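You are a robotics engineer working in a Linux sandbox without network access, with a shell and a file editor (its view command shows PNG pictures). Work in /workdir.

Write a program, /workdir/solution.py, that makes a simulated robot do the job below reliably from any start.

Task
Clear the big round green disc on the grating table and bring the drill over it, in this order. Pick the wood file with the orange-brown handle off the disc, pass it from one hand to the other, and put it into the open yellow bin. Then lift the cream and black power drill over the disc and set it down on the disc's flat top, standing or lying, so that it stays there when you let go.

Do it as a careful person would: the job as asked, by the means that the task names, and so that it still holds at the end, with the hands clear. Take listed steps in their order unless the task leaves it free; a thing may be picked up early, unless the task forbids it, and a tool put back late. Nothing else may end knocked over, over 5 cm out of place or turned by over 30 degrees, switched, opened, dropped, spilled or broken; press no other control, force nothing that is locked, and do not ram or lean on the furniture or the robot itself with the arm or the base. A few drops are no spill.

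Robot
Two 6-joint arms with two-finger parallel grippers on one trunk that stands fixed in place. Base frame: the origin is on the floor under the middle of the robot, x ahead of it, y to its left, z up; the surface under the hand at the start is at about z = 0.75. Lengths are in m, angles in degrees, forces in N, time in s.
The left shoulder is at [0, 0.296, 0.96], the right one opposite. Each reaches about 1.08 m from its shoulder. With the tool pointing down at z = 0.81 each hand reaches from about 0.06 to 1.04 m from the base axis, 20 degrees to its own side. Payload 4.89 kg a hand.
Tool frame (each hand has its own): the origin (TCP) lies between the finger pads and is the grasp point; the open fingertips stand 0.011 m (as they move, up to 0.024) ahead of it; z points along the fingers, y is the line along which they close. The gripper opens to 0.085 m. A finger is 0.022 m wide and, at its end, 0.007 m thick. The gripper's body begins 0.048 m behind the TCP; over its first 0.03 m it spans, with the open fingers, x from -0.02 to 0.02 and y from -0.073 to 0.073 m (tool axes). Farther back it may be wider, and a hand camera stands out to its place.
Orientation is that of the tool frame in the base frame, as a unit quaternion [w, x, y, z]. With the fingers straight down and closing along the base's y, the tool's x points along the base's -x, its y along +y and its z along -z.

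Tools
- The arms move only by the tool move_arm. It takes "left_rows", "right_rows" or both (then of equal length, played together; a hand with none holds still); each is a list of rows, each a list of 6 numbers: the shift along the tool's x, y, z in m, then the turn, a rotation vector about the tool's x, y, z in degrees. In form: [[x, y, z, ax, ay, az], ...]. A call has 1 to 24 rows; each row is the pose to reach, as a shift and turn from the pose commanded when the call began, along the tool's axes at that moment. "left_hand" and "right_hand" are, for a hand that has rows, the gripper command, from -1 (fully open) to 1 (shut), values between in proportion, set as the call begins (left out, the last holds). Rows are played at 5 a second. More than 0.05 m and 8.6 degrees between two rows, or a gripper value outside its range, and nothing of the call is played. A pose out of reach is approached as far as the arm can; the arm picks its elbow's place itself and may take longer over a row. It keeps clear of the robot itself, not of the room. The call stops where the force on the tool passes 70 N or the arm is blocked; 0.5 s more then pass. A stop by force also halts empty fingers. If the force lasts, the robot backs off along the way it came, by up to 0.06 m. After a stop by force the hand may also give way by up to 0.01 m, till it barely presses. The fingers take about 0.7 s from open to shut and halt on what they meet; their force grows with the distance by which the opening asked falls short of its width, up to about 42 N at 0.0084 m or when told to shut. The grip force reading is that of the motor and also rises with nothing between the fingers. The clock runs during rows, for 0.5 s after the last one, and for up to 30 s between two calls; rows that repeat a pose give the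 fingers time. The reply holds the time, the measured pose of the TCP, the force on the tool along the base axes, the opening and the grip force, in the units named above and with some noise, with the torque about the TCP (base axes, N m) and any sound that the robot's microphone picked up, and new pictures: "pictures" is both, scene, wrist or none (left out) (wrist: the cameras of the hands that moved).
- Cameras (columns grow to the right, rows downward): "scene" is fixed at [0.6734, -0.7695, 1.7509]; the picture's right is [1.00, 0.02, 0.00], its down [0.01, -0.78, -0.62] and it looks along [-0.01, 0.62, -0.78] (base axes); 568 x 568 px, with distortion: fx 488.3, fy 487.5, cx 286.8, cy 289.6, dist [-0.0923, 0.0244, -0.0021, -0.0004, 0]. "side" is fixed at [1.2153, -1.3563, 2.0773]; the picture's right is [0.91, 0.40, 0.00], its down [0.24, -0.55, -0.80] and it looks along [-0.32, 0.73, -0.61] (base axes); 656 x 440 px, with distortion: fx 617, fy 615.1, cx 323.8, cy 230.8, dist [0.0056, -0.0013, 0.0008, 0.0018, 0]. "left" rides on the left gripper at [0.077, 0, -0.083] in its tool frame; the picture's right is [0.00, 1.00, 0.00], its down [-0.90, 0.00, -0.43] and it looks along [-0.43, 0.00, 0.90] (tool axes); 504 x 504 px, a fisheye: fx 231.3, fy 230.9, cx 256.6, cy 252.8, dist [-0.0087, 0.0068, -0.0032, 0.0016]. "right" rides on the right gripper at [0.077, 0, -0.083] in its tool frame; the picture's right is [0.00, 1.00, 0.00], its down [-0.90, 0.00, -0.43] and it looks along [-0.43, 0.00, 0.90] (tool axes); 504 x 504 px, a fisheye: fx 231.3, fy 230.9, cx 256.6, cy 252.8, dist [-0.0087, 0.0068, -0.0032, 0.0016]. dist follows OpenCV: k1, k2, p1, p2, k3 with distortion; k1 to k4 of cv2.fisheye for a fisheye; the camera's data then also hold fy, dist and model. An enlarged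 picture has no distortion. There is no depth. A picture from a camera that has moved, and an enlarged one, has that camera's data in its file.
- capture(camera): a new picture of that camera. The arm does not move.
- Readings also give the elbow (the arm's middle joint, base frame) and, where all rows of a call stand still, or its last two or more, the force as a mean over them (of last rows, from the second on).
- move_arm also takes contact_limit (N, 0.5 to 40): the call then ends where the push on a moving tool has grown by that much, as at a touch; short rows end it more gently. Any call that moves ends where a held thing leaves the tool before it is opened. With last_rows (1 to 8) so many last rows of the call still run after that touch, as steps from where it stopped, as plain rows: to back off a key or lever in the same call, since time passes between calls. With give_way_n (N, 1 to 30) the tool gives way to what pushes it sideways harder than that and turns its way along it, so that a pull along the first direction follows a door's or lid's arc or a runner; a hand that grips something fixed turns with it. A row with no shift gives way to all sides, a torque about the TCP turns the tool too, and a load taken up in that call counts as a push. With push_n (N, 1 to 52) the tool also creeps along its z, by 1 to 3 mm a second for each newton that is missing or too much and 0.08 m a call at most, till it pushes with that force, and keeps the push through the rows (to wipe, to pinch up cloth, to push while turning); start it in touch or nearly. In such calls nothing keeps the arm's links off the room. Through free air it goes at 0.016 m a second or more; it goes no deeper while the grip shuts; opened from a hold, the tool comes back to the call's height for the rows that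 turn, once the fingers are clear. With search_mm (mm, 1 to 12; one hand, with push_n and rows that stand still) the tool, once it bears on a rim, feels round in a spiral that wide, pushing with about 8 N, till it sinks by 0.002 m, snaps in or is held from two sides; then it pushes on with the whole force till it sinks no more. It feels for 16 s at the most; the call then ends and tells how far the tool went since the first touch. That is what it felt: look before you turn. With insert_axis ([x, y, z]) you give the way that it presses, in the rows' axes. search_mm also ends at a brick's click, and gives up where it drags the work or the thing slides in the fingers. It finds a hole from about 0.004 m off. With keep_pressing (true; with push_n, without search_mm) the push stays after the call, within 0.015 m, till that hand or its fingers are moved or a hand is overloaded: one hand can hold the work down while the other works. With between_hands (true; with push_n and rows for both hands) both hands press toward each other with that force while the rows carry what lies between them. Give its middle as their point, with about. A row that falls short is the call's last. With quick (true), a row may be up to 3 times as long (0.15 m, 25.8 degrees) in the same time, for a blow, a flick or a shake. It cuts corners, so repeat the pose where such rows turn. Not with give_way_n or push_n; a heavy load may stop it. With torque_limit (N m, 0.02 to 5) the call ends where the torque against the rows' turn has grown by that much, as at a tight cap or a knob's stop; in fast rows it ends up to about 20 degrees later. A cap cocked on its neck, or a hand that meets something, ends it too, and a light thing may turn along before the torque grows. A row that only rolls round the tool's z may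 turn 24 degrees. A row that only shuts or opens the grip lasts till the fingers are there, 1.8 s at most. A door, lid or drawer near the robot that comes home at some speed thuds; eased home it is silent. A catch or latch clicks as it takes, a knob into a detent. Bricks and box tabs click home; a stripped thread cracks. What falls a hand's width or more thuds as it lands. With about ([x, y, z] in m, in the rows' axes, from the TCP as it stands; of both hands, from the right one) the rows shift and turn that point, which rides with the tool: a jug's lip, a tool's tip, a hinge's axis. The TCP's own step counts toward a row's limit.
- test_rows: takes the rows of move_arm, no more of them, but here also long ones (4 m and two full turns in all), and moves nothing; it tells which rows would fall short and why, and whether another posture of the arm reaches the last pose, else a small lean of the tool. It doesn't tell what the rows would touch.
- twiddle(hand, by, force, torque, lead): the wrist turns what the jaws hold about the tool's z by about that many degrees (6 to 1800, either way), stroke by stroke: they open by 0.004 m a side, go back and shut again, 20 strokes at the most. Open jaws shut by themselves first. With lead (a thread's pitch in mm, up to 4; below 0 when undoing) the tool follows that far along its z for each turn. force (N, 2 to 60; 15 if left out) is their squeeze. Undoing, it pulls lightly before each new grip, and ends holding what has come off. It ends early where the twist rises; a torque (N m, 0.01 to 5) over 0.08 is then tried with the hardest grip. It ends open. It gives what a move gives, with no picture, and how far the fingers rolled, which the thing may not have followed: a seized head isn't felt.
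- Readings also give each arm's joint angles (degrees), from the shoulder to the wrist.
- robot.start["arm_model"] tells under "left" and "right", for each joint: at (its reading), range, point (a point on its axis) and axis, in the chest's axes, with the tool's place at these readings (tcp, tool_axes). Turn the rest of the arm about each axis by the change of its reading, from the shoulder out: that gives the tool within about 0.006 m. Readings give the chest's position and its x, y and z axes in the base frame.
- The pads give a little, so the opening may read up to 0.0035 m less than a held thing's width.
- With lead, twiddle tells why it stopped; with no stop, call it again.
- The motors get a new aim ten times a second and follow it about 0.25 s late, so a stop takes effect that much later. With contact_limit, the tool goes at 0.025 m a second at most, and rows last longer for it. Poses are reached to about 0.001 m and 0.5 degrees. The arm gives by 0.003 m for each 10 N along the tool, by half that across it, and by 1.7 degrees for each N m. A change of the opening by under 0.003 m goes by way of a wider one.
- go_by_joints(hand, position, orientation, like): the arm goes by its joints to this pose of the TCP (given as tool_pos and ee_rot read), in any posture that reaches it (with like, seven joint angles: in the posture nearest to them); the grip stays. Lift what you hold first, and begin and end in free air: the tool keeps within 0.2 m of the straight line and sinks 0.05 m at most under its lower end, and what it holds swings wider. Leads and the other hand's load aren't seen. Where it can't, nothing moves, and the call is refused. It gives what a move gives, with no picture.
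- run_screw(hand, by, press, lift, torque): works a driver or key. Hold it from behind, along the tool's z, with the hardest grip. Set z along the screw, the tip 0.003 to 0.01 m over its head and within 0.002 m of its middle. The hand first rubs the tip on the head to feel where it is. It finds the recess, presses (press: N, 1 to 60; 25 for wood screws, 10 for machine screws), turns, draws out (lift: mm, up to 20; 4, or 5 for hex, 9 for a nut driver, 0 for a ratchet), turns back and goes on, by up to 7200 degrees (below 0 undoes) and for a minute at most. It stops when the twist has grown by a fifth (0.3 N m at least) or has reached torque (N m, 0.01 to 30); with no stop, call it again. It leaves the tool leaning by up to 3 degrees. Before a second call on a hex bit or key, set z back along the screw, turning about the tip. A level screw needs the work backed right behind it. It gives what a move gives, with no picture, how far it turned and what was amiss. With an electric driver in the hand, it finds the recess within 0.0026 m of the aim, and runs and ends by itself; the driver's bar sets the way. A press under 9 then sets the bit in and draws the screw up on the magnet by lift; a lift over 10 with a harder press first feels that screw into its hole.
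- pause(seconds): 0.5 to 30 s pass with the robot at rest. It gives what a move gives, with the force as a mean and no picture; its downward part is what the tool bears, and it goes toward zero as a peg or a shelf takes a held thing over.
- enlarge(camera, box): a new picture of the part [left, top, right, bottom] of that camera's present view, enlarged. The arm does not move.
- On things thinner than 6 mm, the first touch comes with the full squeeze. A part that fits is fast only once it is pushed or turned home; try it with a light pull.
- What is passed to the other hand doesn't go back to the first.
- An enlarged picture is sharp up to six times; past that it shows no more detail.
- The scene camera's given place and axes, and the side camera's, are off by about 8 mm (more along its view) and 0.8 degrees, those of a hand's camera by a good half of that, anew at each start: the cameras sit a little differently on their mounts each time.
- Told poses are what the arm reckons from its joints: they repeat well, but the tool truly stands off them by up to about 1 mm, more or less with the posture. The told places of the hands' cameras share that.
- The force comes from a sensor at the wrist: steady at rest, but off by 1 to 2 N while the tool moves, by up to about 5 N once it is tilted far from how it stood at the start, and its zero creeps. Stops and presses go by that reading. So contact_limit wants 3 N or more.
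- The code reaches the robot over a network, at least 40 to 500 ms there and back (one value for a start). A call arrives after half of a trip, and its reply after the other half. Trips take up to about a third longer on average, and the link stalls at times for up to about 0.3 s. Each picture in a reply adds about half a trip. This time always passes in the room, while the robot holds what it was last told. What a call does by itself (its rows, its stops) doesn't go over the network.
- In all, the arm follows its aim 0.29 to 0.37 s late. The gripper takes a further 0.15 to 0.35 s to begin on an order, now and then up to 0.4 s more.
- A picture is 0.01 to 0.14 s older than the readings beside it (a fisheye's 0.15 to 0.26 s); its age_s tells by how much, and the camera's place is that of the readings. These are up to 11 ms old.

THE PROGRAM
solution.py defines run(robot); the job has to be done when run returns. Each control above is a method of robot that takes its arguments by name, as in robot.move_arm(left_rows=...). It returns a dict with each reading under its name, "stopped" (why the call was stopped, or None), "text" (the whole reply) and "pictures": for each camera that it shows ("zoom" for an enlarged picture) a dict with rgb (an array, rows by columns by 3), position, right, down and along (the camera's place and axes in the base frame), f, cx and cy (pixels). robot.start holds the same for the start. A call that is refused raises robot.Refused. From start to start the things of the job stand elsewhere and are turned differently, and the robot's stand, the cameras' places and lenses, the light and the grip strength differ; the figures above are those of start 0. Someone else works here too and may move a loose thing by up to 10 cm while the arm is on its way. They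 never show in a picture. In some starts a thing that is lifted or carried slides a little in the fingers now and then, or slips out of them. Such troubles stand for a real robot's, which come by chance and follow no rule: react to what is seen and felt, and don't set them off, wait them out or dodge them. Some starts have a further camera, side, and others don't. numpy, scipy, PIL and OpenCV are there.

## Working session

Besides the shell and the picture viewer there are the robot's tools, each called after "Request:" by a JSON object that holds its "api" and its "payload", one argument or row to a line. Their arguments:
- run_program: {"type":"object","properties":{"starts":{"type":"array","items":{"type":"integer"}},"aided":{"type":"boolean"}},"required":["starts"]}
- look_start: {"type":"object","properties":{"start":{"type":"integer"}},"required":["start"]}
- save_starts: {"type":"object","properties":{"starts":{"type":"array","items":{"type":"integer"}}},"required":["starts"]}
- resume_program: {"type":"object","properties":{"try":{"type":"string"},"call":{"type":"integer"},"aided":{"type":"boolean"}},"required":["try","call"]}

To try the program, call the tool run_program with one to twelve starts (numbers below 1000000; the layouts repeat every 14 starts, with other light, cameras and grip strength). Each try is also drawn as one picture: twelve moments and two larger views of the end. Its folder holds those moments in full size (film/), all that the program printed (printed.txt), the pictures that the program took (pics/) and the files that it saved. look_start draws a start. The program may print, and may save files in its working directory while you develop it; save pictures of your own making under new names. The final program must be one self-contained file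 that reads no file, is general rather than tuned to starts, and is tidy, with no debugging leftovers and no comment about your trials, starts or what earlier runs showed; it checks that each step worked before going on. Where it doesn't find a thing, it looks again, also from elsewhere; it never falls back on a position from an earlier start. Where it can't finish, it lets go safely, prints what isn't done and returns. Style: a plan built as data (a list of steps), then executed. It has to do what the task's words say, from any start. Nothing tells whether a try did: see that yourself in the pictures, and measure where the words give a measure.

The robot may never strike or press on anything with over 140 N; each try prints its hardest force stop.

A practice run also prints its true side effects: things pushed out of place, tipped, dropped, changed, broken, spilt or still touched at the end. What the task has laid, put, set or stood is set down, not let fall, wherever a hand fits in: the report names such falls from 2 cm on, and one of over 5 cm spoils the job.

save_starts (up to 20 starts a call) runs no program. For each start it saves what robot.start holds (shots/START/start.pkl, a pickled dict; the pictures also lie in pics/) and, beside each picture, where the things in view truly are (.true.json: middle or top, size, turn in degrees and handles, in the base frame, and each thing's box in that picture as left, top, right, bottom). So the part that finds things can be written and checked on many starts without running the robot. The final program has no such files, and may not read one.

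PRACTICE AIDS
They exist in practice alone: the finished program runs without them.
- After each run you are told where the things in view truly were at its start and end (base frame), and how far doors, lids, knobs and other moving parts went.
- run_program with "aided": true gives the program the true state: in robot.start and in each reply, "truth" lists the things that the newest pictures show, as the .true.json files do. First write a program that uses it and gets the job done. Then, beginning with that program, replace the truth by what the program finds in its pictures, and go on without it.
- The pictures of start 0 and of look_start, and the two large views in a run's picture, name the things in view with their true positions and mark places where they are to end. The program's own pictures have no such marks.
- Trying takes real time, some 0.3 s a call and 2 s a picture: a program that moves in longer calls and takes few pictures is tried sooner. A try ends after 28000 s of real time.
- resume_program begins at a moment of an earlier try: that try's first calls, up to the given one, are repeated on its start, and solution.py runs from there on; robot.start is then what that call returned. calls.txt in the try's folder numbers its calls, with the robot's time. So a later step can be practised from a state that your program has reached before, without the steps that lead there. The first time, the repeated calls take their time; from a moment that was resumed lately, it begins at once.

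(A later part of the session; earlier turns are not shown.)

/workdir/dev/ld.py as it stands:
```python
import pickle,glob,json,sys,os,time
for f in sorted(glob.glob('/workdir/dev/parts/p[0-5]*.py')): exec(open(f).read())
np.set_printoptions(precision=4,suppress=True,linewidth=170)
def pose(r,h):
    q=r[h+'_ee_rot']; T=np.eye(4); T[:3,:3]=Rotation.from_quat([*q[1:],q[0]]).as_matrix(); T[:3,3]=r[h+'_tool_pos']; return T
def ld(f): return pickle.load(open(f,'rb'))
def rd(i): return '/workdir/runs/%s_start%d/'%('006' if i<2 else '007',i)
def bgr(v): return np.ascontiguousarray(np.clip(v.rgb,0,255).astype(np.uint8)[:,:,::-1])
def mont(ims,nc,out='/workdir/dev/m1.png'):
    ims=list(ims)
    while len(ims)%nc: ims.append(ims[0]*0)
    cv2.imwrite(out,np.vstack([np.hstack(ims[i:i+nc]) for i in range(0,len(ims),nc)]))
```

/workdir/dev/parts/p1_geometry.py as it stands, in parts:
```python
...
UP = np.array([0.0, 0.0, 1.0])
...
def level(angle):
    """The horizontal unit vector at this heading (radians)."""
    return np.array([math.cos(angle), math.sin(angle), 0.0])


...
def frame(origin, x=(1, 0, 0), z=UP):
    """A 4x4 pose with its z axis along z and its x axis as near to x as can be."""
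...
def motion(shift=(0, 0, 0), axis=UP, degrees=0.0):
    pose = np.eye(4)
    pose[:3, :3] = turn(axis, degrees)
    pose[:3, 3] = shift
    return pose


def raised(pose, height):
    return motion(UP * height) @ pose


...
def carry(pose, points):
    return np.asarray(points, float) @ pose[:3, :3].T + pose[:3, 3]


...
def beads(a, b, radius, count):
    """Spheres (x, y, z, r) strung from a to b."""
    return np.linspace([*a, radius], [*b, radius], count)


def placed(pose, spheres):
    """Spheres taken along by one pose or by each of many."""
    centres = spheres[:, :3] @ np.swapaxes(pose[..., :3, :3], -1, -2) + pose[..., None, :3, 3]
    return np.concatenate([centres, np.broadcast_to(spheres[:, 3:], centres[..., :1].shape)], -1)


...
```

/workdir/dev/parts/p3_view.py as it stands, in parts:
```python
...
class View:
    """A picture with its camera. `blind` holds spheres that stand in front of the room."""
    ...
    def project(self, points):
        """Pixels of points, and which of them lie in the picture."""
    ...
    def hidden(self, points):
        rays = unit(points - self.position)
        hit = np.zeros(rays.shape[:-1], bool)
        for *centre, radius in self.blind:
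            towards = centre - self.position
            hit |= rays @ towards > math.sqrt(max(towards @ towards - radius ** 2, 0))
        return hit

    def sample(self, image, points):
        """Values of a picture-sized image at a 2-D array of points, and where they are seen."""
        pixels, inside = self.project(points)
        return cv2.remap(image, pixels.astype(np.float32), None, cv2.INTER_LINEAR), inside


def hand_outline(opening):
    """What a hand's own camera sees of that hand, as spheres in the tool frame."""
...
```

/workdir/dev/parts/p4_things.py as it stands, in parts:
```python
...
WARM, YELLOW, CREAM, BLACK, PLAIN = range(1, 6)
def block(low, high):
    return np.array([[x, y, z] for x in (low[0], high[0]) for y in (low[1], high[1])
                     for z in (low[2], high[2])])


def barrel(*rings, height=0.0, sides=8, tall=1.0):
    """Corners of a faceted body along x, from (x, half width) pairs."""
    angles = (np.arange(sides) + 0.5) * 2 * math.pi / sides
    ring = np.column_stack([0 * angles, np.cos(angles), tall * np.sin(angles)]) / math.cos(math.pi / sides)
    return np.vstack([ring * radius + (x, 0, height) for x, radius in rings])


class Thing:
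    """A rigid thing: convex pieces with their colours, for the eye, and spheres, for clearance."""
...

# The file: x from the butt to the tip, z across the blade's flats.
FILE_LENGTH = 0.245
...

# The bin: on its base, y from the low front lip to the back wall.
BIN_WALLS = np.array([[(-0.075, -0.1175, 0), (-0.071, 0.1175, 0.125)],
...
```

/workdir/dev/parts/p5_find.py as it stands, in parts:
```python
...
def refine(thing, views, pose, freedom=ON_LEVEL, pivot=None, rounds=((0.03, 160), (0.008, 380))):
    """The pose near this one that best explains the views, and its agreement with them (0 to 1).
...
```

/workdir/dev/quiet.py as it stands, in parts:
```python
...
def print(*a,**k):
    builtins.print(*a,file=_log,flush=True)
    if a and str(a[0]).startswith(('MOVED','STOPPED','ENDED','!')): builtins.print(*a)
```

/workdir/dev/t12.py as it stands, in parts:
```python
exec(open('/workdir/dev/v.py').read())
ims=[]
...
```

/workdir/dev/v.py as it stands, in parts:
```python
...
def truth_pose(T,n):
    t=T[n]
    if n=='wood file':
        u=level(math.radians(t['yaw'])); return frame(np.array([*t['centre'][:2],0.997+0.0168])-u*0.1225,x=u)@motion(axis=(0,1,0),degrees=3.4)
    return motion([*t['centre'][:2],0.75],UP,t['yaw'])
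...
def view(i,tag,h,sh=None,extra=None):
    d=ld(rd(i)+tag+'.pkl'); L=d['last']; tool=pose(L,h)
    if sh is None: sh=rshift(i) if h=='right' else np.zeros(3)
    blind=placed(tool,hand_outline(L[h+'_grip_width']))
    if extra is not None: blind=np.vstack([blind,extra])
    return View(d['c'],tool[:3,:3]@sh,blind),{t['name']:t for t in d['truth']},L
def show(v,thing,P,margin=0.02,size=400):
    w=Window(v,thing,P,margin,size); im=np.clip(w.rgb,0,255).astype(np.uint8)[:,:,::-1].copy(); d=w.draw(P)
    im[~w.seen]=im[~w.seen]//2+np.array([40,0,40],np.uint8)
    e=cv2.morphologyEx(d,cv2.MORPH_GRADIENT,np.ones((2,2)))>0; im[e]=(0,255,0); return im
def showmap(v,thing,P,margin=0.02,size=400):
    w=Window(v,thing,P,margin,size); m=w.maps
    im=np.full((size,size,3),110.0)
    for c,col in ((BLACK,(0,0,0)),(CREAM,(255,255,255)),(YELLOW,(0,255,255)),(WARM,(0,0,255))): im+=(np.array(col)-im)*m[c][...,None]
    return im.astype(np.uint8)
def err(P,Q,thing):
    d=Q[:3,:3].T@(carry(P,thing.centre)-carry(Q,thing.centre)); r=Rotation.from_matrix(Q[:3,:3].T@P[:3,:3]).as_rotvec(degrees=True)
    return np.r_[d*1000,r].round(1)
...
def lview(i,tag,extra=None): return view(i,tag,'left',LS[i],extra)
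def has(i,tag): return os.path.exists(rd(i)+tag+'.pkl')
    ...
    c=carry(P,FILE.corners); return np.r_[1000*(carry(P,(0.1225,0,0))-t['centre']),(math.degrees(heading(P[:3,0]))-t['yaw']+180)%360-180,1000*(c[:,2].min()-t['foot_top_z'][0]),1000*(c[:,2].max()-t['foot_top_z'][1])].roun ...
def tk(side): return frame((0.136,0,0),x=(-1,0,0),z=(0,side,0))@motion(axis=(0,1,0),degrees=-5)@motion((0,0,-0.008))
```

View /workdir/dev/m1.png

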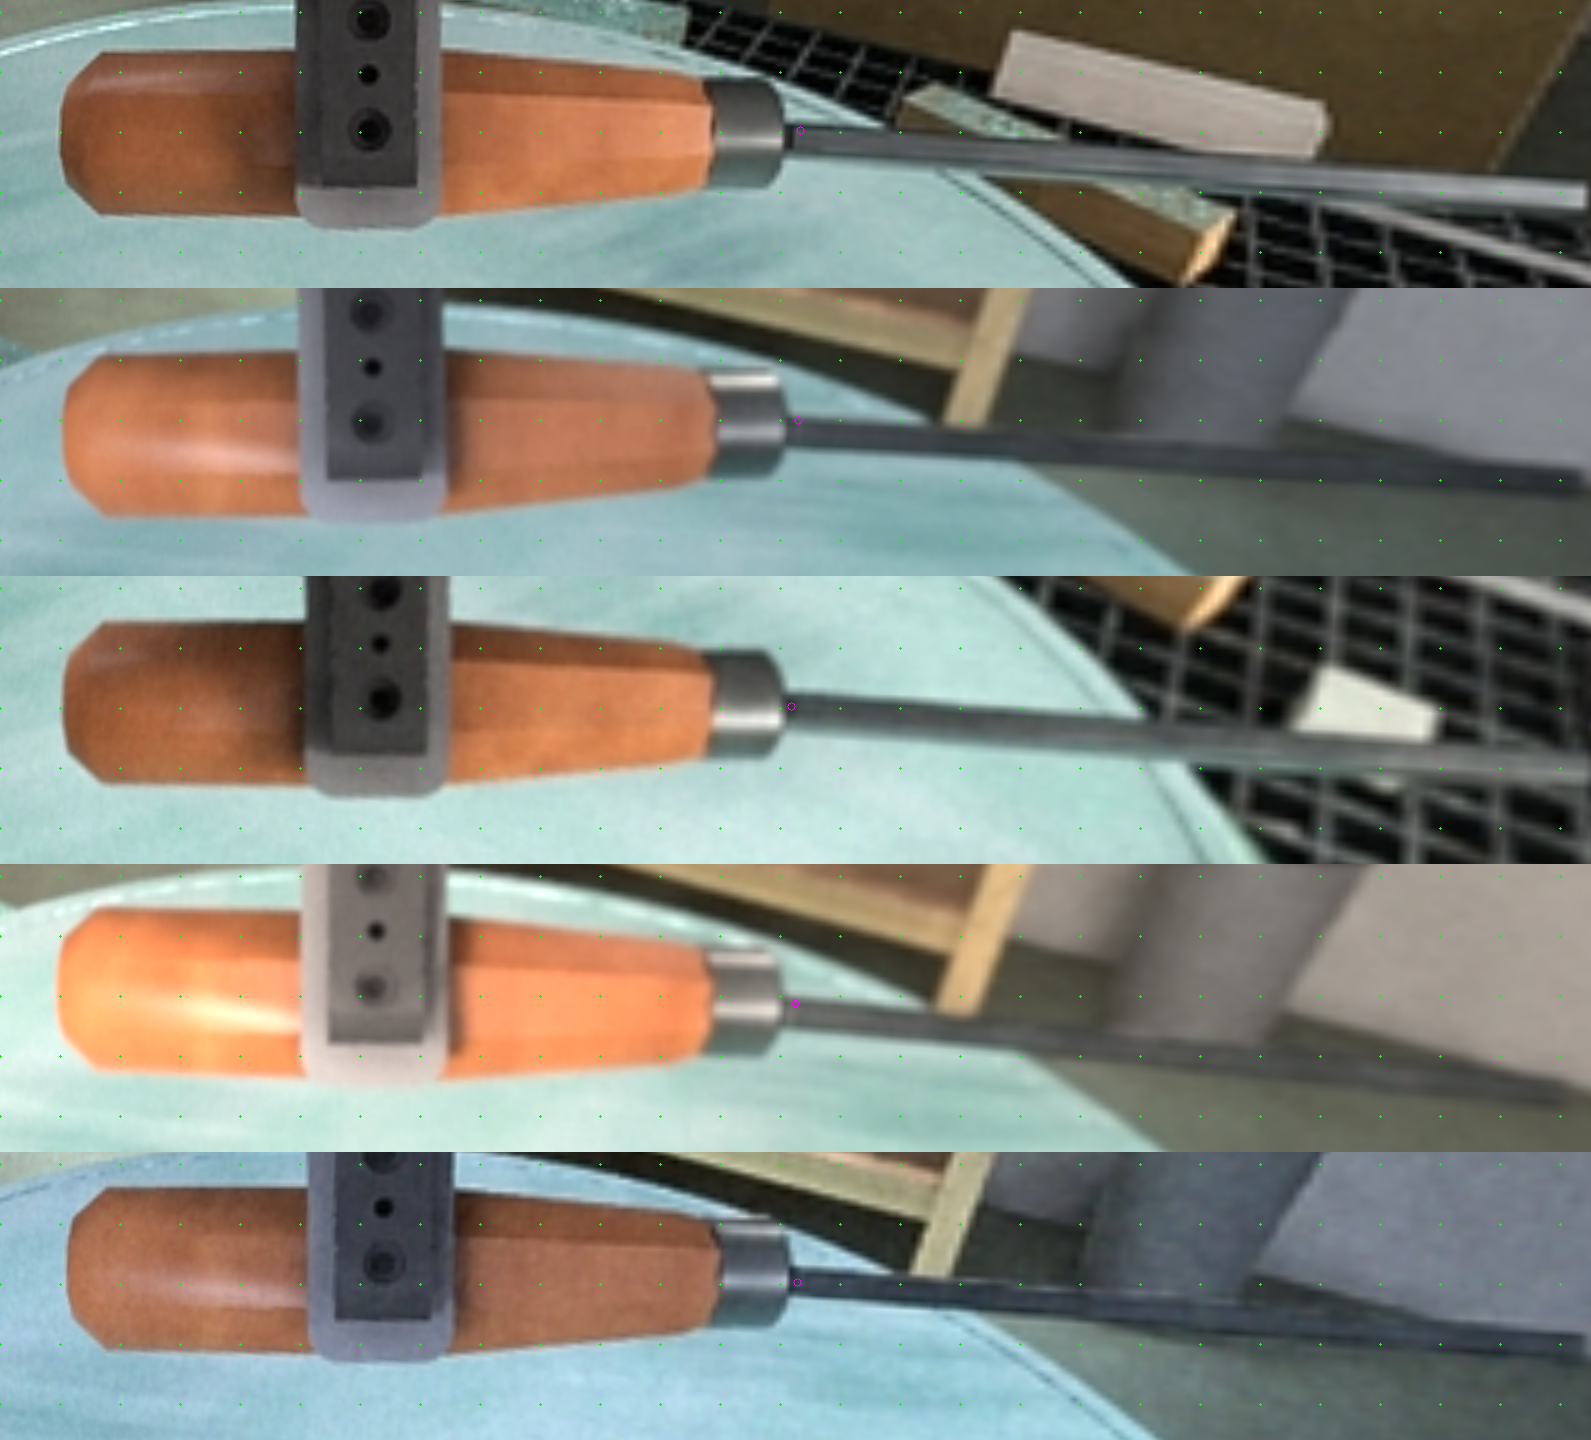

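```bash
cd /workdir; python3 - <<'EOF'
f='dev/parts/p4_things.py'; s=open(f).read()
a=s.index('# The file:'); b=s.index('# The bin:')
s=s[:a]+'''# The file: x along the handle from its butt, z across the blade's flats. The blade dips a little.
BLADE = motion((0.12, 0, -0.001), (0, 1, 0), 4.1)
FILE_TIP = carry(BLADE, (0.125, 0, 0))
FILE = Thing("file", [
    (WARM, barrel((0, 0.007), (0.008, 0.013), (0.06, 0.0136), (0.101, 0.0100), (0.105, 0.0088))),
    (PLAIN, barrel((0.105, 0.0086), (0.118, 0.0086), sides=12)),
    (BLACK, carry(BLADE, block((0, -0.0087, -0.0025), (0.125, 0.0087, 0.0025)))),
], [beads((0.014, 0, 0), (0.07, 0, 0), 0.0148, 5), beads((0.085, 0, 0), (0.11, 0, 0), 0.012, 3),
    *(placed(BLADE, beads((0, y, 0), (0.122, y, 0), 0.003, 8)) for y in (-0.006, 0.006))])

'''+s[b:]
open(f,'w').write(s)
f='dev/v.py'; s=open(f).read()
s=s.replace("frame(np.array([*t['centre'][:2],0.997+0.0168])-u*0.1225,x=u)@motion(axis=(0,1,0),degrees=3.4)","frame(np.array([*t['centre'][:2],0.997+0.0152])-u*0.1225,x=u)@motion(axis=(0,1,0),degrees=0.6)")
s=s.replace("def tk(side): return frame((0.136,0,0),x=(-1,0,0),z=(0,side,0))","def tk(side): return BLADE@frame((0.016,0,0),x=(-1,0,0),z=(0,side,0))")
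open(f,'w').write(s)
EOF
cat > dev/t11.py <<'EOF'
exec(open('/workdir/dev/v.py').read())
ims=[]; A={}
CEN=(0.1225,0,0.0)
for i in range(14):
    v,T,L=view(i,'file_near','right'); Q=truth_pose(T,'wood file'); P,q=refine(FILE,[v],Q); A.setdefault('near',[]).append([*err(P,Q,FILE)[[0,1,5]],q])
    if not has(i,'pass_l'): continue
    d=ld(rd(i)+'file_lift.pkl'); hold=np.linalg.inv(raised(pose(d['last'],'right'),-0.08))@P
    v,T,L=view(i,'file_lift','right'); tool=pose(L,'right'); P1,q=refine(FILE,[v],tool@hold,IN_JAWS,tool,rounds=((0.01,200),(0.004,380)))
    A.setdefault('lift',[]).append([*err(P1,tool@hold,FILE)[[0,2,4]],q])
    if i in (0,4,9): ims+=[show(v,FILE,P1,0.01)]
    v,T,L=view(i,'pass_r','right'); tool=pose(L,'right'); v2,T2,L2=lview(i,'pass_l',placed(tool,hand_outline(0.029)))
    P2,q=refine(FILE,[v,v2],tool@hold,IN_JAWS,tool,rounds=((0.01,200),(0.004,380))); A.setdefault('pass',[]).append([*err(P2,tool@hold,FILE)[[0,2,4]],q])
    P3,q=refine(FILE,[v2],tool@hold,IN_JAWS,tool,rounds=((0.01,200),(0.004,380))); A.setdefault('pass1',[]).append([*err(P3,tool@hold,FILE)[[0,2,4]],q])
    if i in (0,4,9): ims+=[show(v,FILE,P2,0.01),show(v2,FILE,P2,0.01)]
    side=np.sign(-(pose(L2,'left')[:3,2]@(tool@hold)[:3,1])*-1)
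    for tag in ('held_l','bin_high','bin_hover'):
        if not has(i,tag): continue
        v,T,L=lview(i,tag); tool=pose(L,'left'); hold=np.linalg.inv(tk(side))
        P,q=refine(FILE,[v],tool@hold,IN_JAWS,tool,rounds=((0.012,200),(0.004,380))); h2=np.linalg.inv(tool)@P; e=1000*(carry(h2,CEN)-carry(np.linalg.inv(tool),T['wood file']['centre']))
        A.setdefault(tag,[]).append([*e,err(h2,hold,FILE)[5]*side,q])
        if i in (0,4,9) and tag=='bin_high': ims+=[show(v,FILE,P,0.01)]
for k,a in A.items(): a=np.array(a); print(k,'mean',a.mean(0).round(2),'sd',a.std(0).round(2),'max',np.abs(a).max(0).round(1),a[:,-1].min().round(2))
mont(ims,4)
EOF
python3 dev/t11.py
```

```text
near mean [-1.14 -0.33  0.18  0.95] sd [0.73 0.55 0.4  0.01] max [2.1 1.5 0.9 1. ] 0.92
lift mean [-1.07 -5.45  2.83  0.93] sd [1.03 4.26 1.95 0.03] max [ 2.5 10.5  5.5  1. ] 0.86
pass mean [ 0.04 -0.01  0.49  0.89] sd [0.81 1.85 0.62 0.03] max [1.3 3.2 1.5 0.9] 0.81
pass1 mean [ 2.15  1.   -0.32  0.94] sd [1.06 1.66 0.67 0.02] max [3.5 3.9 1.8 1. ] 0.91
held_l mean [-1.89  0.02  3.09  1.12  0.9 ] sd [3.4  0.73 1.84 1.57 0.04] max [9.3 1.3 5.7 4.8 1. ] 0.84
bin_high mean [-2.38  0.14  3.72  1.2   0.92] sd [5.64 0.53 3.11 2.07 0.04] max [13.5  1.1  8.4  6.   1. ] 0.85
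bin_hover mean [-1.1   0.11  2.83  0.68  0.91] sd [5.4  0.49 2.36 1.62 0.04] max [14.1  1.1  7.2  4.5  1. ] 0.85
```

View /workdir/dev/m1.png

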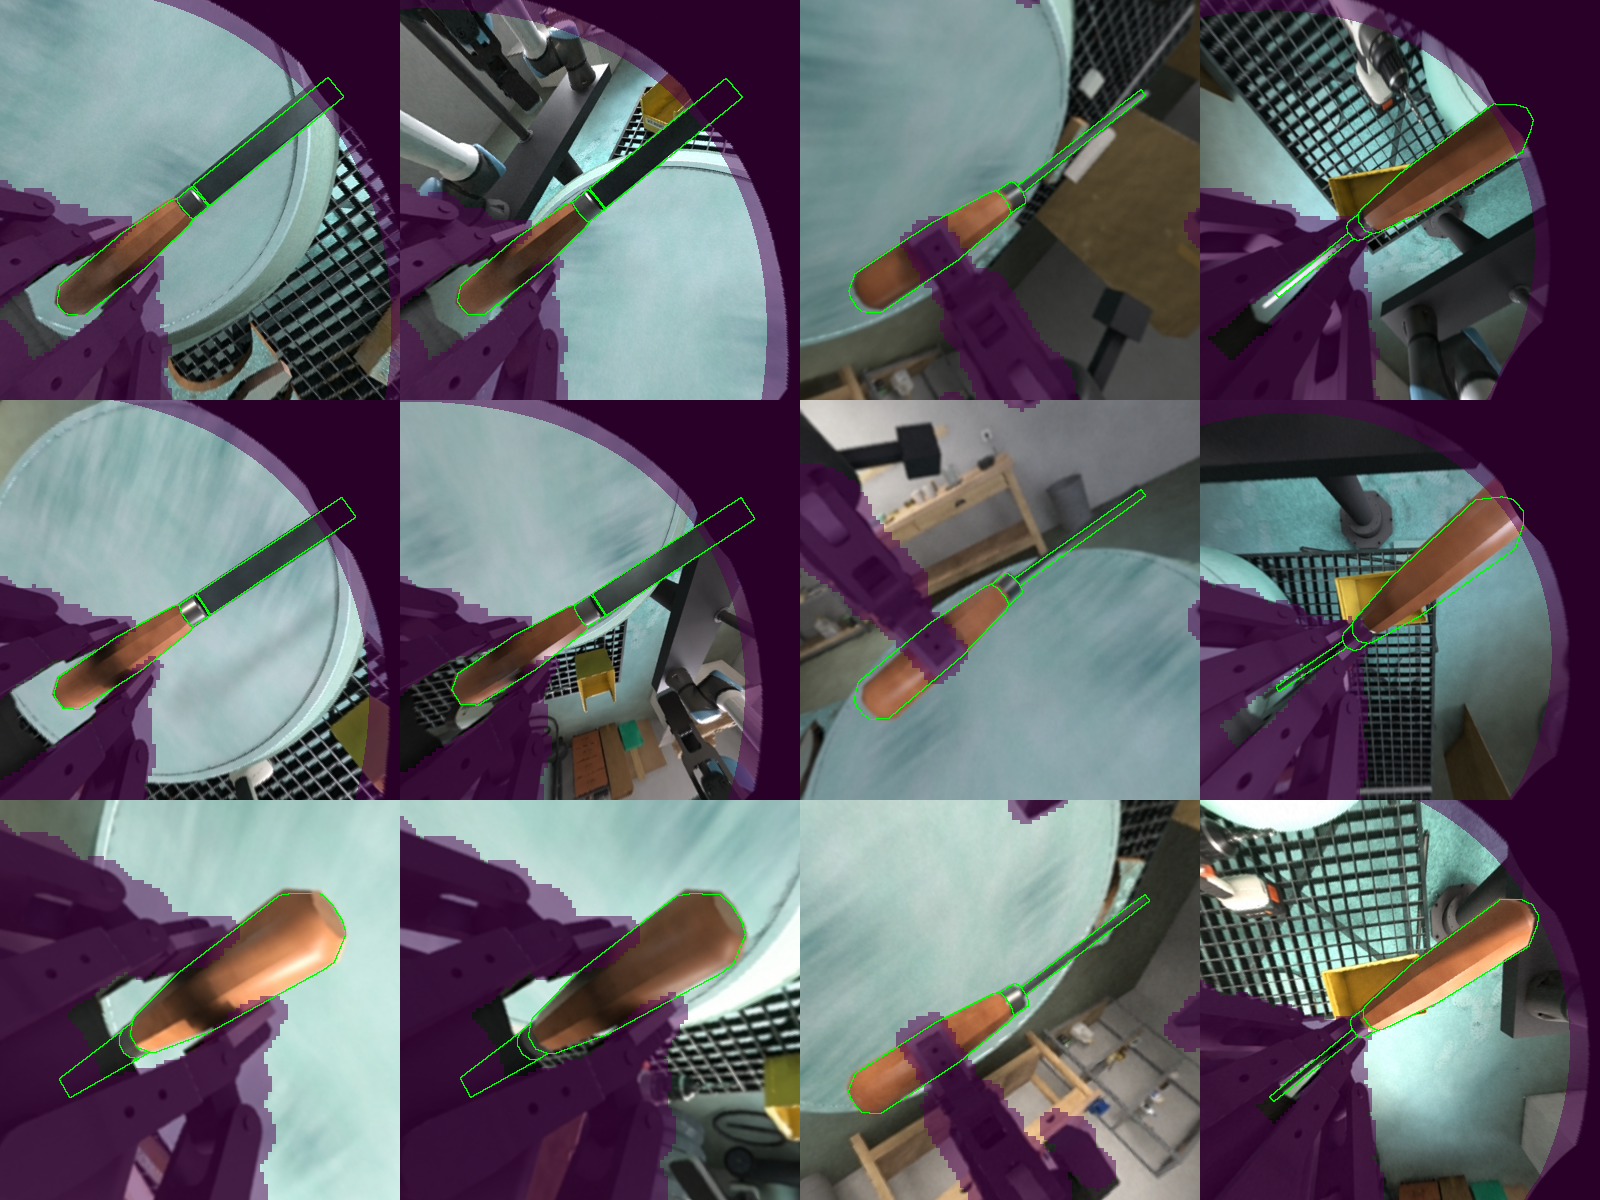

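```bash
cd /workdir; cat > dev/t13.py <<'EOF'
exec(open('/workdir/dev/v.py').read())
ims=[]; A={}
for i in range(14):
    if not has(i,'drill_at'): continue
    v,T,L=view(i,'drill_at','right'); hold=np.linalg.inv(pose(L,'right'))@truth_pose(T,'power drill'); C=(0,0,0.138)
    for tag in ('drill_lift','drill_high','drill_over'):
        if not has(i,tag): continue
        v,T,L=view(i,tag,'right'); tool=pose(L,'right')
        P,q=refine(DRILL,[v],tool@hold,IN_JAWS,tool,rounds=((0.025,160),(0.006,380))); t=T['power drill']
        e=[*(1000*(carry(P,C)-t['centre'])),np.degrees(np.arccos(P[2,2])),180-t['tilt'],q]; A.setdefault(tag,[]).append(e)
        if i in(11,): print(tag,np.round(e,1))
        if i in (11,9): ims+=[show(v,DRILL,P,0.01)]
    if i in (11,9): v,T,L=view(i,'drill_end','right'); ims+=[show(v,DRILL,truth_pose(T,'power drill')@motion((0,0,0.247)),0.01)]
for k,a in A.items(): a=np.array(a); print(k,'mean',a.mean(0).round(2),'sd',a.std(0).round(2),'max',np.abs(a).max(0).round(1),a[:,-1].min().round(2))
for i in (1,9):
    v,T,L=lview(i,'bin_done'); Q=truth_pose(T,'parts bin'); ims+=[show(v,BIN,Q,0.01),showmap(v,BIN,Q,0.01)]
mont(ims,4)
for i in range(14):
    if not has(i,'pass_l'): continue
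    v,T,L=view(i,'pass_r','right'); v2,T2,L2=lview(i,'pass_l'); side=np.sign(pose(L2,'left')[:3,2]@np.cross(UP,level(math.radians(T['wood file']['yaw']))))
    for tag in ('held_l','bin_high','bin_hover'):
        if not has(i,tag): continue
        v,T,L=lview(i,tag); v.blind=np.zeros((0,4)); tool=pose(L,'left'); hold=np.linalg.inv(tk(side))
        P,q=refine(FILE,[v],tool@hold,(0,1,2,4,5),tool,rounds=((0.012,200),(0.004,380))); h2=np.linalg.inv(tool)@P; e=1000*(carry(h2,(0.1225,0,0))-carry(np.linalg.inv(tool),T['wood file']['centre']))
        A.setdefault(tag,[]).append([*e,*err(h2,hold,FILE)[4:]*side,q])
for k in ('held_l','bin_high','bin_hover'): a=np.array(A[k]); print(k,'mean',a.mean(0).round(2),'sd',a.std(0).round(2),'max',np.abs(a).max(0).round(1),a[:,-1].min().round(2))
EOF
python3 dev/t13.py
```

```text
drill_lift [18.4  0.3 -2.8 12.1  1.   0.9]
drill_high [18.7  3.2 -4.5  6.9  5.   0.8]
drill_over [11.9 -2.2 -5.4  3.5 12.   0.7]
drill_lift mean [19.9   0.13 -2.77 13.44  0.25  0.81] sd [8.79 0.66 0.63 5.77 0.43 0.05] max [38.   1.8  4.  25.3  1.   0.9] 0.72
drill_high mean [25.77  0.44 -4.17 16.65  0.42  0.73] sd [6.92 1.11 1.29 5.42 1.38 0.07] max [37.1  3.2  6.3 25.2  5.   0.8] 0.59
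drill_over mean [ 8.36 -3.89 -3.02  5.01  1.58  0.68] sd [2.14 1.29 1.37 1.19 3.17 0.02] max [11.9  5.7  5.4  6.7 12.   0.7] 0.64
held_l mean [-0.59 -0.1   2.54  0.09  0.62  0.92] sd [0.65 0.89 1.5  0.6  0.82 0.03] max [1.8 1.8 5.8 1.5 1.6 1. ] 0.88
bin_high mean [-0.9  -0.01  3.64  0.3  -0.08  0.97] sd [1.11 0.99 1.7  0.51 1.21 0.02] max [2.9 1.5 7.4 1.1 2.6 1. ] 0.92
bin_hover mean [-0.86  0.21  3.42  0.04 -0.12  0.97] sd [1.3  1.21 1.14 0.49 1.01 0.02] max [2.6 2.3 5.1 0.9 2.4 1. ] 0.94
```

View /workdir/dev/m1.png

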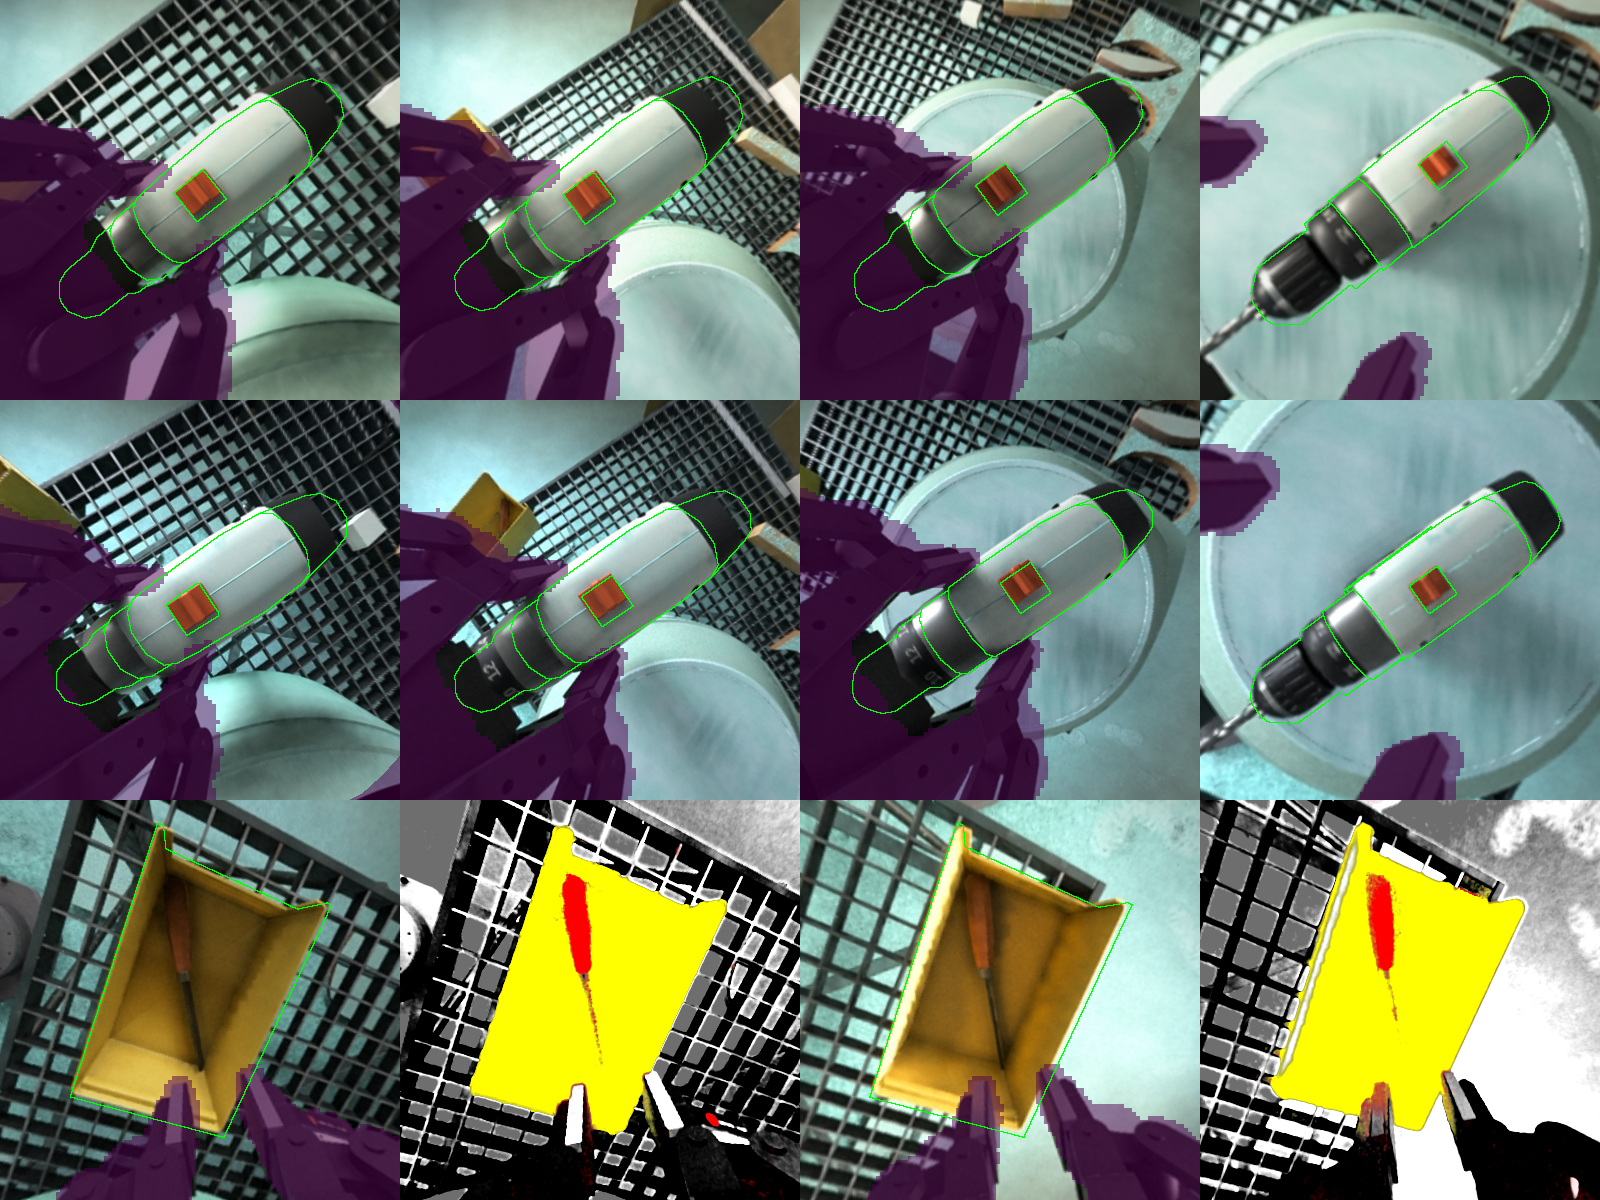

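```bash
cd /workdir; cat > dev/t14.py <<'EOF'
exec(open('/workdir/dev/v.py').read())
def find_disc(view, step=0.004):
    xs, ys = np.arange(0.1, 1.5, step), np.arange(-1.1, 1.1, step)
    points = np.dstack([*np.meshgrid(xs, ys), np.full((len(ys), len(xs)), DISC_TOP)])
    flat, seen = view.sample(np.log(view.rgb.mean(2) + 20), points)
    seen &= ~view.hidden(points)
    slope = cv2.Sobel(flat, -1, 1, 0) + 1j * cv2.Sobel(flat, -1, 0, 1)
    edges = slope ** 2 / (np.abs(slope) ** 2 + 0.15 ** 2) * seen
    span = np.arange(-70, 71) * step
    spoke = span[None] + 1j * span[:, None]
    ring = (np.abs(np.abs(spoke) - 0.243) < 0.016) * np.exp(2j * np.angle(spoke))
    ring /= np.abs(ring).sum()
    votes = cv2.filter2D(edges.real, -1, ring.real) + cv2.filter2D(edges.imag, -1, ring.imag)
    row, column = np.unravel_index(votes.argmax(), votes.shape)
    v2=votes.copy(); v2[max(row-15,0):row+15,max(column-15,0):column+15]=0
    return points[row, column], votes.max(), v2.max(), flat, votes
ims=[]
for i in range(14):
    v,T,L=view(i,'survey_r','right',np.zeros(3)); t=time.time(); c,q,q2,flat,votes=find_disc(v); print(i,(1000*(c-T['green disc top']['top'])).round(0),round(q,2),round(q2,2),round(time.time()-t,2),end=' | ')
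    s=ld('/workdir/shots/%d/start.pkl'%i)
    for cam in ('right','left','scene'):
        c,q,q2,_,_=find_disc(View(s['pictures'][cam])); print(cam,(1000*(c-T['green disc top']['top'])).round(0)[:2],round(q,2),round(q2,2),end=' ')
    print()
for i,tag,h in ((1,'survey_l','l'),(5,'survey_l','l'),(1,'drill_far','r'),(4,'survey_r','r')):
    v,T,L=lview(i,tag) if h=='l' else view(i,tag,'right'); top=np.array(view(i,'survey_r','right')[1]['green disc top']['top']); im=cv2.resize(bgr(v),None,fx=1.55,fy=1.55)
    a=np.linspace(0,6.283,120)
    for r,z,col in ((0.235,0.997,(0,0,255)),(0.26,0.997,(0,255,255)),(0.32,0.94,(255,0,255)),(0.337,0.888,(255,0,0))):
        p,ok=v.project(np.column_stack([top[0]+r*np.cos(a),top[1]+r*np.sin(a),0*a+z]))
        for u in p[ok]: cv2.circle(im,tuple(((u+0.5)*1.55).astype(int)),1,col,-1)
    ims.append(im)
mont(ims,2)
EOF
python3 dev/t14.py
```

```text
0 [ -2. -10.   0.] 0.42 0.26 0.08 | right [-10.  -6.] 0.23 0.22 left [ 78. 494.] 0.33 0.27 scene [10. 10.] 0.37 0.3 
1 [-4. -6.  0.] 0.27 0.2 0.06 | right [-8. -2.] 0.23 0.2 left [-16. -22.] 0.2 0.19 scene [-16.   2.] 0.34 0.22 
2 [ -6. -14.   0.] 0.36 0.21 0.06 | right [ -6. -14.] 0.32 0.29 left [-114.  110.] 0.28 0.28 scene [-10. -26.] 0.48 0.21 
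3 [-2. -2.  0.] 0.26 0.21 0.06 | right [166.  46.] 0.23 0.22 left [-18.  10.] 0.31 0.27 scene [ 10. -22.] 0.33 0.3 
4 [  6. -14.   0.] 0.3 0.2 0.06 | right [190. 994.] 0.22 0.21 left [126. 550.] 0.32 0.29 scene [-2.  6.] 0.28 0.22 
5 [ -8. -16.   0.] 0.22 0.17 0.06 | right [140. 140.] 0.21 0.2 left [-112.  112.] 0.2 0.19 scene [-8.  4.] 0.4 0.27 
6 [  8. -28.   0.] 0.21 0.15 0.06 | right [-120.   16.] 0.24 0.22 left [-152.  156.] 0.21 0.21 scene [ 32. -12.] 0.41 0.26 
7 [  0. -12.   0.] 0.3 0.19 0.06 | right [ 288. -284.] 0.19 0.16 left [-48. 484.] 0.23 0.21 scene [-12. -24.] 0.32 0.21 
8 [-8. -8.  0.] 0.29 0.2 0.06 | right [-8. -4.] 0.25 0.21 left [-16. -12.] 0.37 0.29 scene [-8. -8.] 0.35 0.18 
9 [ -2. -14.   0.] 0.43 0.22 0.06 | right [-10. -10.] 0.29 0.22 left [-2. 26.] 0.26 0.2 scene [-10.  18.] 0.4 0.26 
10 [-10. -14.   0.] 0.28 0.2 0.06 | right [-10.   6.] 0.2 0.19 left [-122.  102.] 0.28 0.27 scene [2. 2.] 0.31 0.24 
11 [-14. -10.   0.] 0.25 0.18 0.06 | right [206.  10.] 0.19 0.19 left [ 98. 530.] 0.33 0.26 scene [  6. -10.] 0.42 0.19 
12 [ -2. -14.   0.] 0.31 0.2 0.06 | right [-10.  -6.] 0.29 0.17 left [-118.  106.] 0.25 0.21 scene [-2. 10.] 0.3 0.21 
13 [ 14. -30.   0.] 0.21 0.19 0.06 | right [-614. -190.] 0.2 0.18 left [ 58. 454.] 0.21 0.2 scene [ 238. -794.] 0.31 0.29 
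```

View /workdir/dev/m1.png

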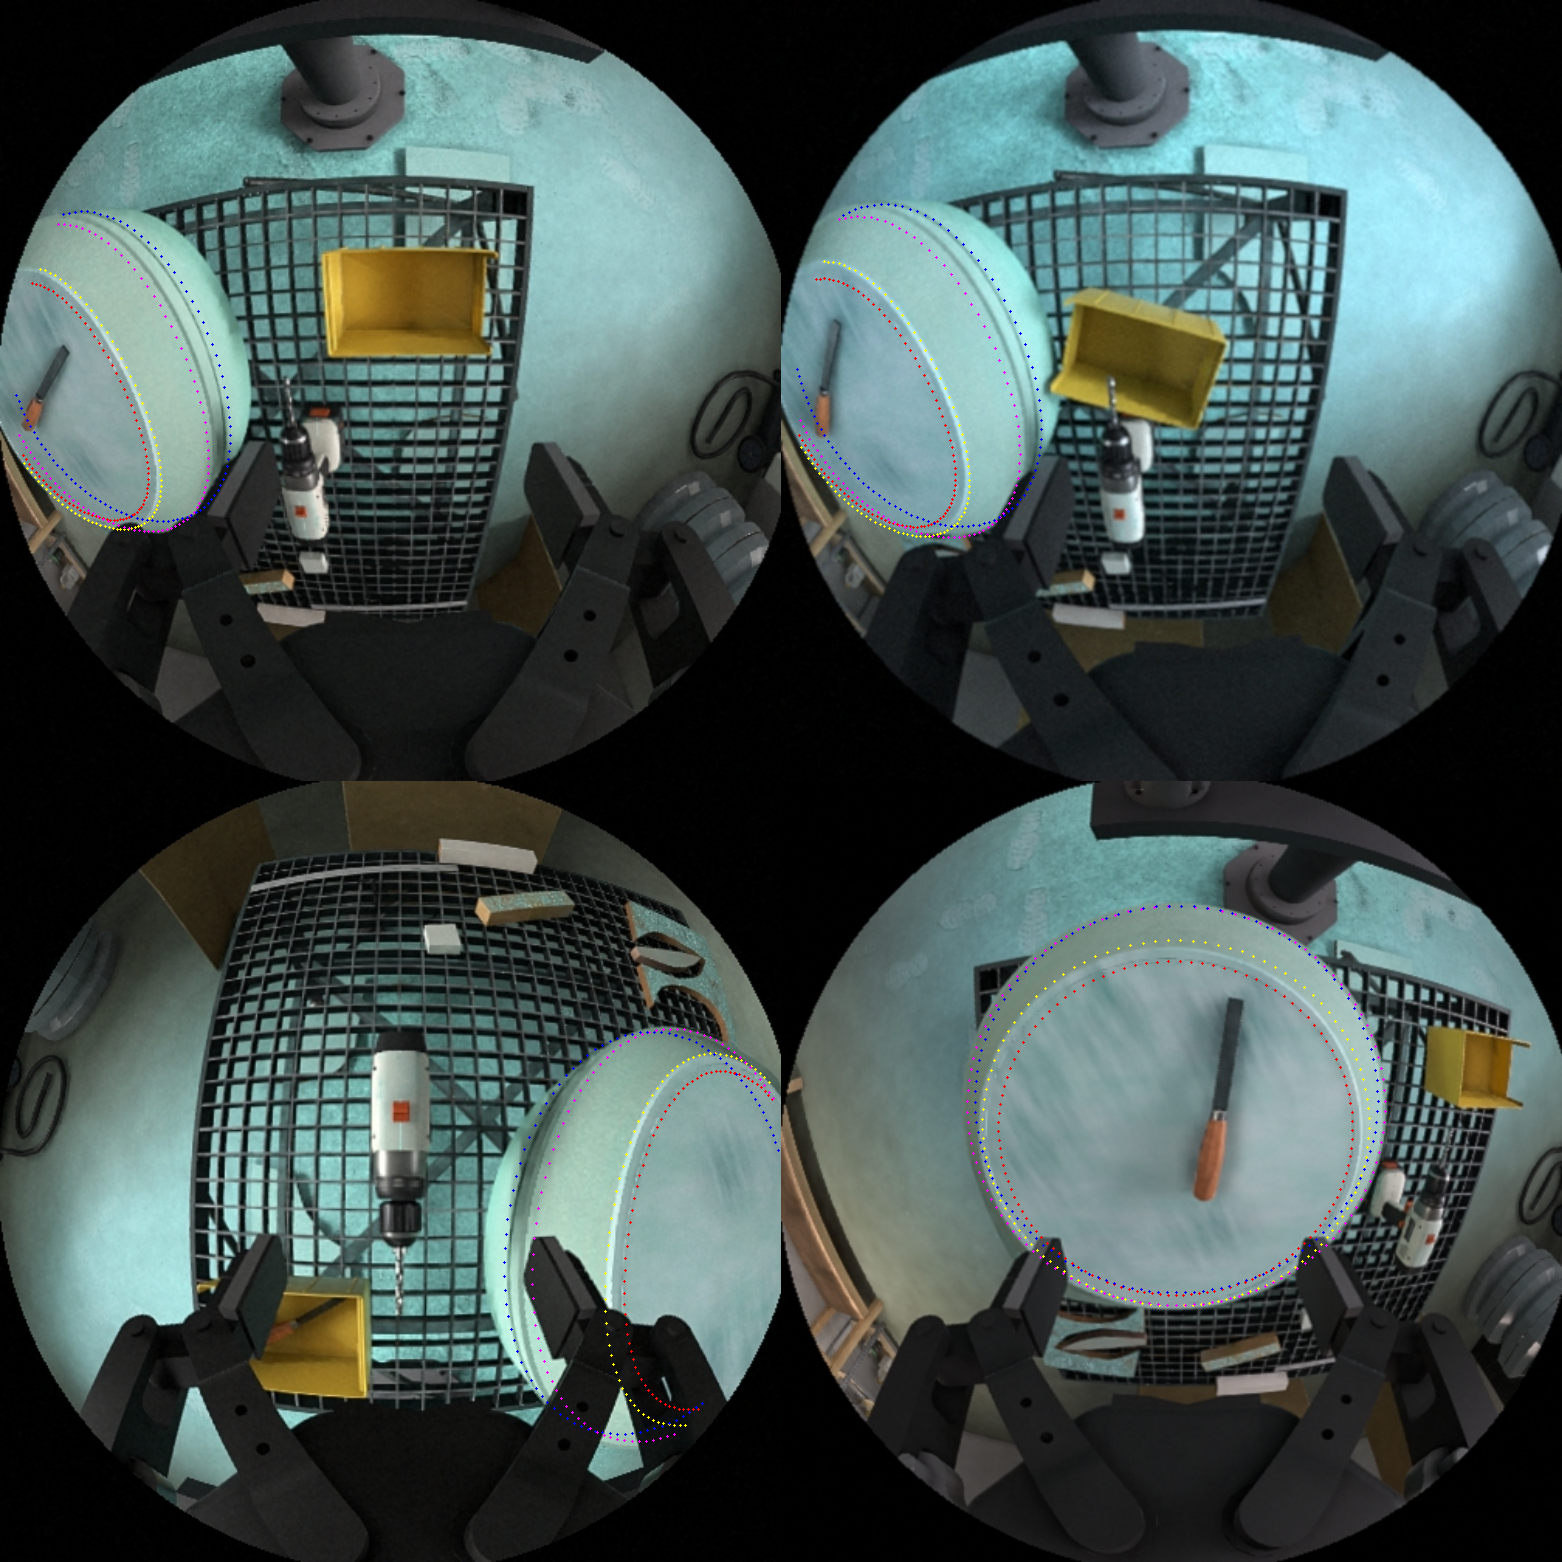

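```bash
cd /workdir; cat > dev/t14.py <<'EOF'
exec(open('/workdir/dev/v.py').read())
def disc_votes(view, soft, step=0.004):
    ground = np.dstack(np.meshgrid(np.arange(0.1, 1.5, step), np.arange(-1.1, 1.1, step)))
    span = np.arange(-90, 91) * step
    spoke = span[None] + 1j * span[:, None]
    votes = 0
    for radius, height in ((0.245, DISC_TOP), (0.325, 0.93)):
        points = np.dstack([ground, np.full(ground.shape[:2], height)])
        flat, seen = view.sample(np.log(view.rgb.mean(2) + 20), points)
        slope = cv2.Sobel(flat, -1, 1, 0) + 1j * cv2.Sobel(flat, -1, 0, 1)
        edges = slope ** 2 / (np.abs(slope) ** 2 + soft ** 2) * (seen & ~view.hidden(points))
        ring = (np.abs(np.abs(spoke) - radius) < 0.012) * np.exp(2j * np.angle(spoke))
        ring /= np.abs(ring).sum()
        inside = (np.abs(spoke) < 0.21) / np.sum(np.abs(spoke) < 0.21)
        votes += (cv2.filter2D(edges.real, -1, ring.real) + cv2.filter2D(edges.imag, -1, ring.imag) - 0.3*cv2.filter2D(np.abs(edges), -1, inside))
    row, column = np.unravel_index(votes.argmax(), votes.shape)
    v2=votes.copy(); v2[max(row-15,0):row+15,max(column-15,0):column+15]=0
    return ground[row, column], votes.max(), v2.max()
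for soft in (0.08,0.15):
  for i in range(14):
    v,T,L=view(i,'survey_r','right',np.zeros(3)); top=T['green disc top']['top'][:2]; c,q,q2=disc_votes(v,soft); print(i,(1000*(c-top)).round(0),round(q,2),round(q2,2),end=' | ')
    s=ld('/workdir/shots/%d/start.pkl'%i)
    for cam,v in [(cam,View(s['pictures'][cam])) for cam in ('right','scene')]+[('sl',lview(i,'survey_l')[0])]:
        c,q,q2=disc_votes(v,soft); print(cam,(1000*(c-top)).round(0)[:2],round(q,2),round(q2,2),end=' ')
    print()
EOF
python3 dev/t14.py
```

```text
0 [ -2. -10.] 0.67 0.16 | right [-10. -10.] 0.19 0.13 scene [10. 14.] 0.45 0.26 sl [ 6. 14.] 0.46 0.29 
1 [-4.  2.] 0.38 0.14 | right [-8.  2.] 0.25 0.14 scene [-8.  2.] 0.44 0.22 sl [ 424. 1090.] 0.17 0.17 
2 [-10.  -6.] 0.69 0.3 | right [-6. -6.] 0.45 0.14 scene [-10. -26.] 0.62 0.14 sl [2. 6.] 0.45 0.19 
3 [2. 6.] 0.5 0.22 | right [ 2. 10.] 0.36 0.18 scene [ -6. -10.] 0.55 0.17 sl [ 2. 18.] 0.39 0.16 
4 [ 6. -6.] 0.54 0.14 | right [-6. -2.] 0.37 0.22 scene [-6.  6.] 0.32 0.07 sl [10. 14.] 0.43 0.23 
5 [-4. -8.] 0.23 0.17 | right [-4. -8.] 0.19 0.14 scene [-8.  4.] 0.57 0.18 sl [-4. 12.] 0.3 0.26 
6 [ 0. -4.] 0.38 0.16 | right [-16.   0.] 0.33 0.14 scene [32. -4.] 0.68 0.12 sl [ 444. 1252.] 0.23 0.23 
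7 [ 0. -8.] 0.49 0.16 | right [ 344. 1036.] 0.12 0.11 scene [-12. -24.] 0.49 0.25 sl [492. -76.] 0.25 0.22 
8 [-8. -4.] 0.5 0.19 | right [-8.  0.] 0.39 0.17 scene [ -4. -12.] 0.4 0.12 sl [ 4. 16.] 0.46 0.24 
9 [ -6. -14.] 0.71 0.18 | right [-14.  -6.] 0.4 0.18 scene [-14.  22.] 0.77 0.16 sl [ 2. 10.] 0.36 0.16 
10 [ -6. -10.] 0.54 0.17 | right [-10.  -2.] 0.33 0.14 scene [-10.  -2.] 0.37 0.33 sl [-2. 14.] 0.48 0.23 
11 [-14.  -2.] 0.42 0.2 | right [-14.   2.] 0.19 0.15 scene [-6.  2.] 0.66 0.16 sl [ 2. 14.] 0.4 0.19 
12 [-6. -6.] 0.55 0.16 | right [-10.  -6.] 0.33 0.11 scene [ 6. -2.] 0.37 0.19 sl [ 2. 10.] 0.3 0.21 
13 [-6.  2.] 0.42 0.22 | right [ 650. -370.] 0.15 0.15 scene [2. 6.] 0.53 0.2 sl [574. -90.] 0.26 0.25 
0 [ -2. -10.] 0.73 0.21 | right [-10.  -6.] 0.28 0.14 scene [10. 14.] 0.5 0.34 sl [ 6. 14.] 0.48 0.26 
1 [0. 6.] 0.41 0.17 | right [-8.  2.] 0.3 0.13 scene [-8.  2.] 0.5 0.19 sl [-8.  6.] 0.21 0.15 
2 [-10.  -6.] 0.71 0.37 | right [-6. -6.] 0.47 0.2 scene [-10. -26.] 0.69 0.14 sl [2. 6.] 0.49 0.19 
3 [2. 6.] 0.51 0.29 | right [ 2. 10.] 0.36 0.25 scene [ -6. -10.] 0.58 0.15 sl [ 2. 18.] 0.45 0.13 
4 [ 6. -6.] 0.55 0.22 | right [-2.  2.] 0.37 0.2 scene [-6.  6.] 0.36 0.09 sl [10. 14.] 0.44 0.19 
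5 [-4. -4.] 0.29 0.15 | right [-4. -8.] 0.25 0.22 scene [-8.  8.] 0.59 0.17 sl [-4. 12.] 0.34 0.23 
6 [ 0. -4.] 0.39 0.2 | right [-16.   4.] 0.35 0.16 scene [32. -4.] 0.66 0.17 sl [-4. 12.] 0.27 0.22 
7 [ 0. -8.] 0.52 0.14 | right [176. 968.] 0.11 0.1 scene [-12. -24.] 0.51 0.22 sl [ 0. 12.] 0.23 0.22 
8 [-8. -4.] 0.52 0.26 | right [-8.  0.] 0.4 0.15 scene [ -4. -12.] 0.47 0.11 sl [ 4. 16.] 0.49 0.28 
9 [ -6. -14.] 0.74 0.24 | right [-14.  -6.] 0.44 0.16 scene [-14.  22.] 0.77 0.2 sl [10.  6.] 0.4 0.19 
10 [ -6. -10.] 0.57 0.24 | right [-10.  -2.] 0.35 0.13 scene [-10.  -2.] 0.41 0.28 sl [ 2. 10.] 0.5 0.21 
11 [-14.  -2.] 0.45 0.3 | right [-14.   2.] 0.23 0.15 scene [-6.  2.] 0.71 0.14 sl [ 6. 14.] 0.43 0.18 
12 [ -6. -10.] 0.58 0.21 | right [-10.  -6.] 0.36 0.1 scene [6. 2.] 0.42 0.18 sl [ 2. 10.] 0.34 0.18 
13 [-6.  2.] 0.36 0.22 | right [ 638. -358.] 0.21 0.15 scene [2. 6.] 0.51 0.2 sl [-2. 14.] 0.29 0.22 
```

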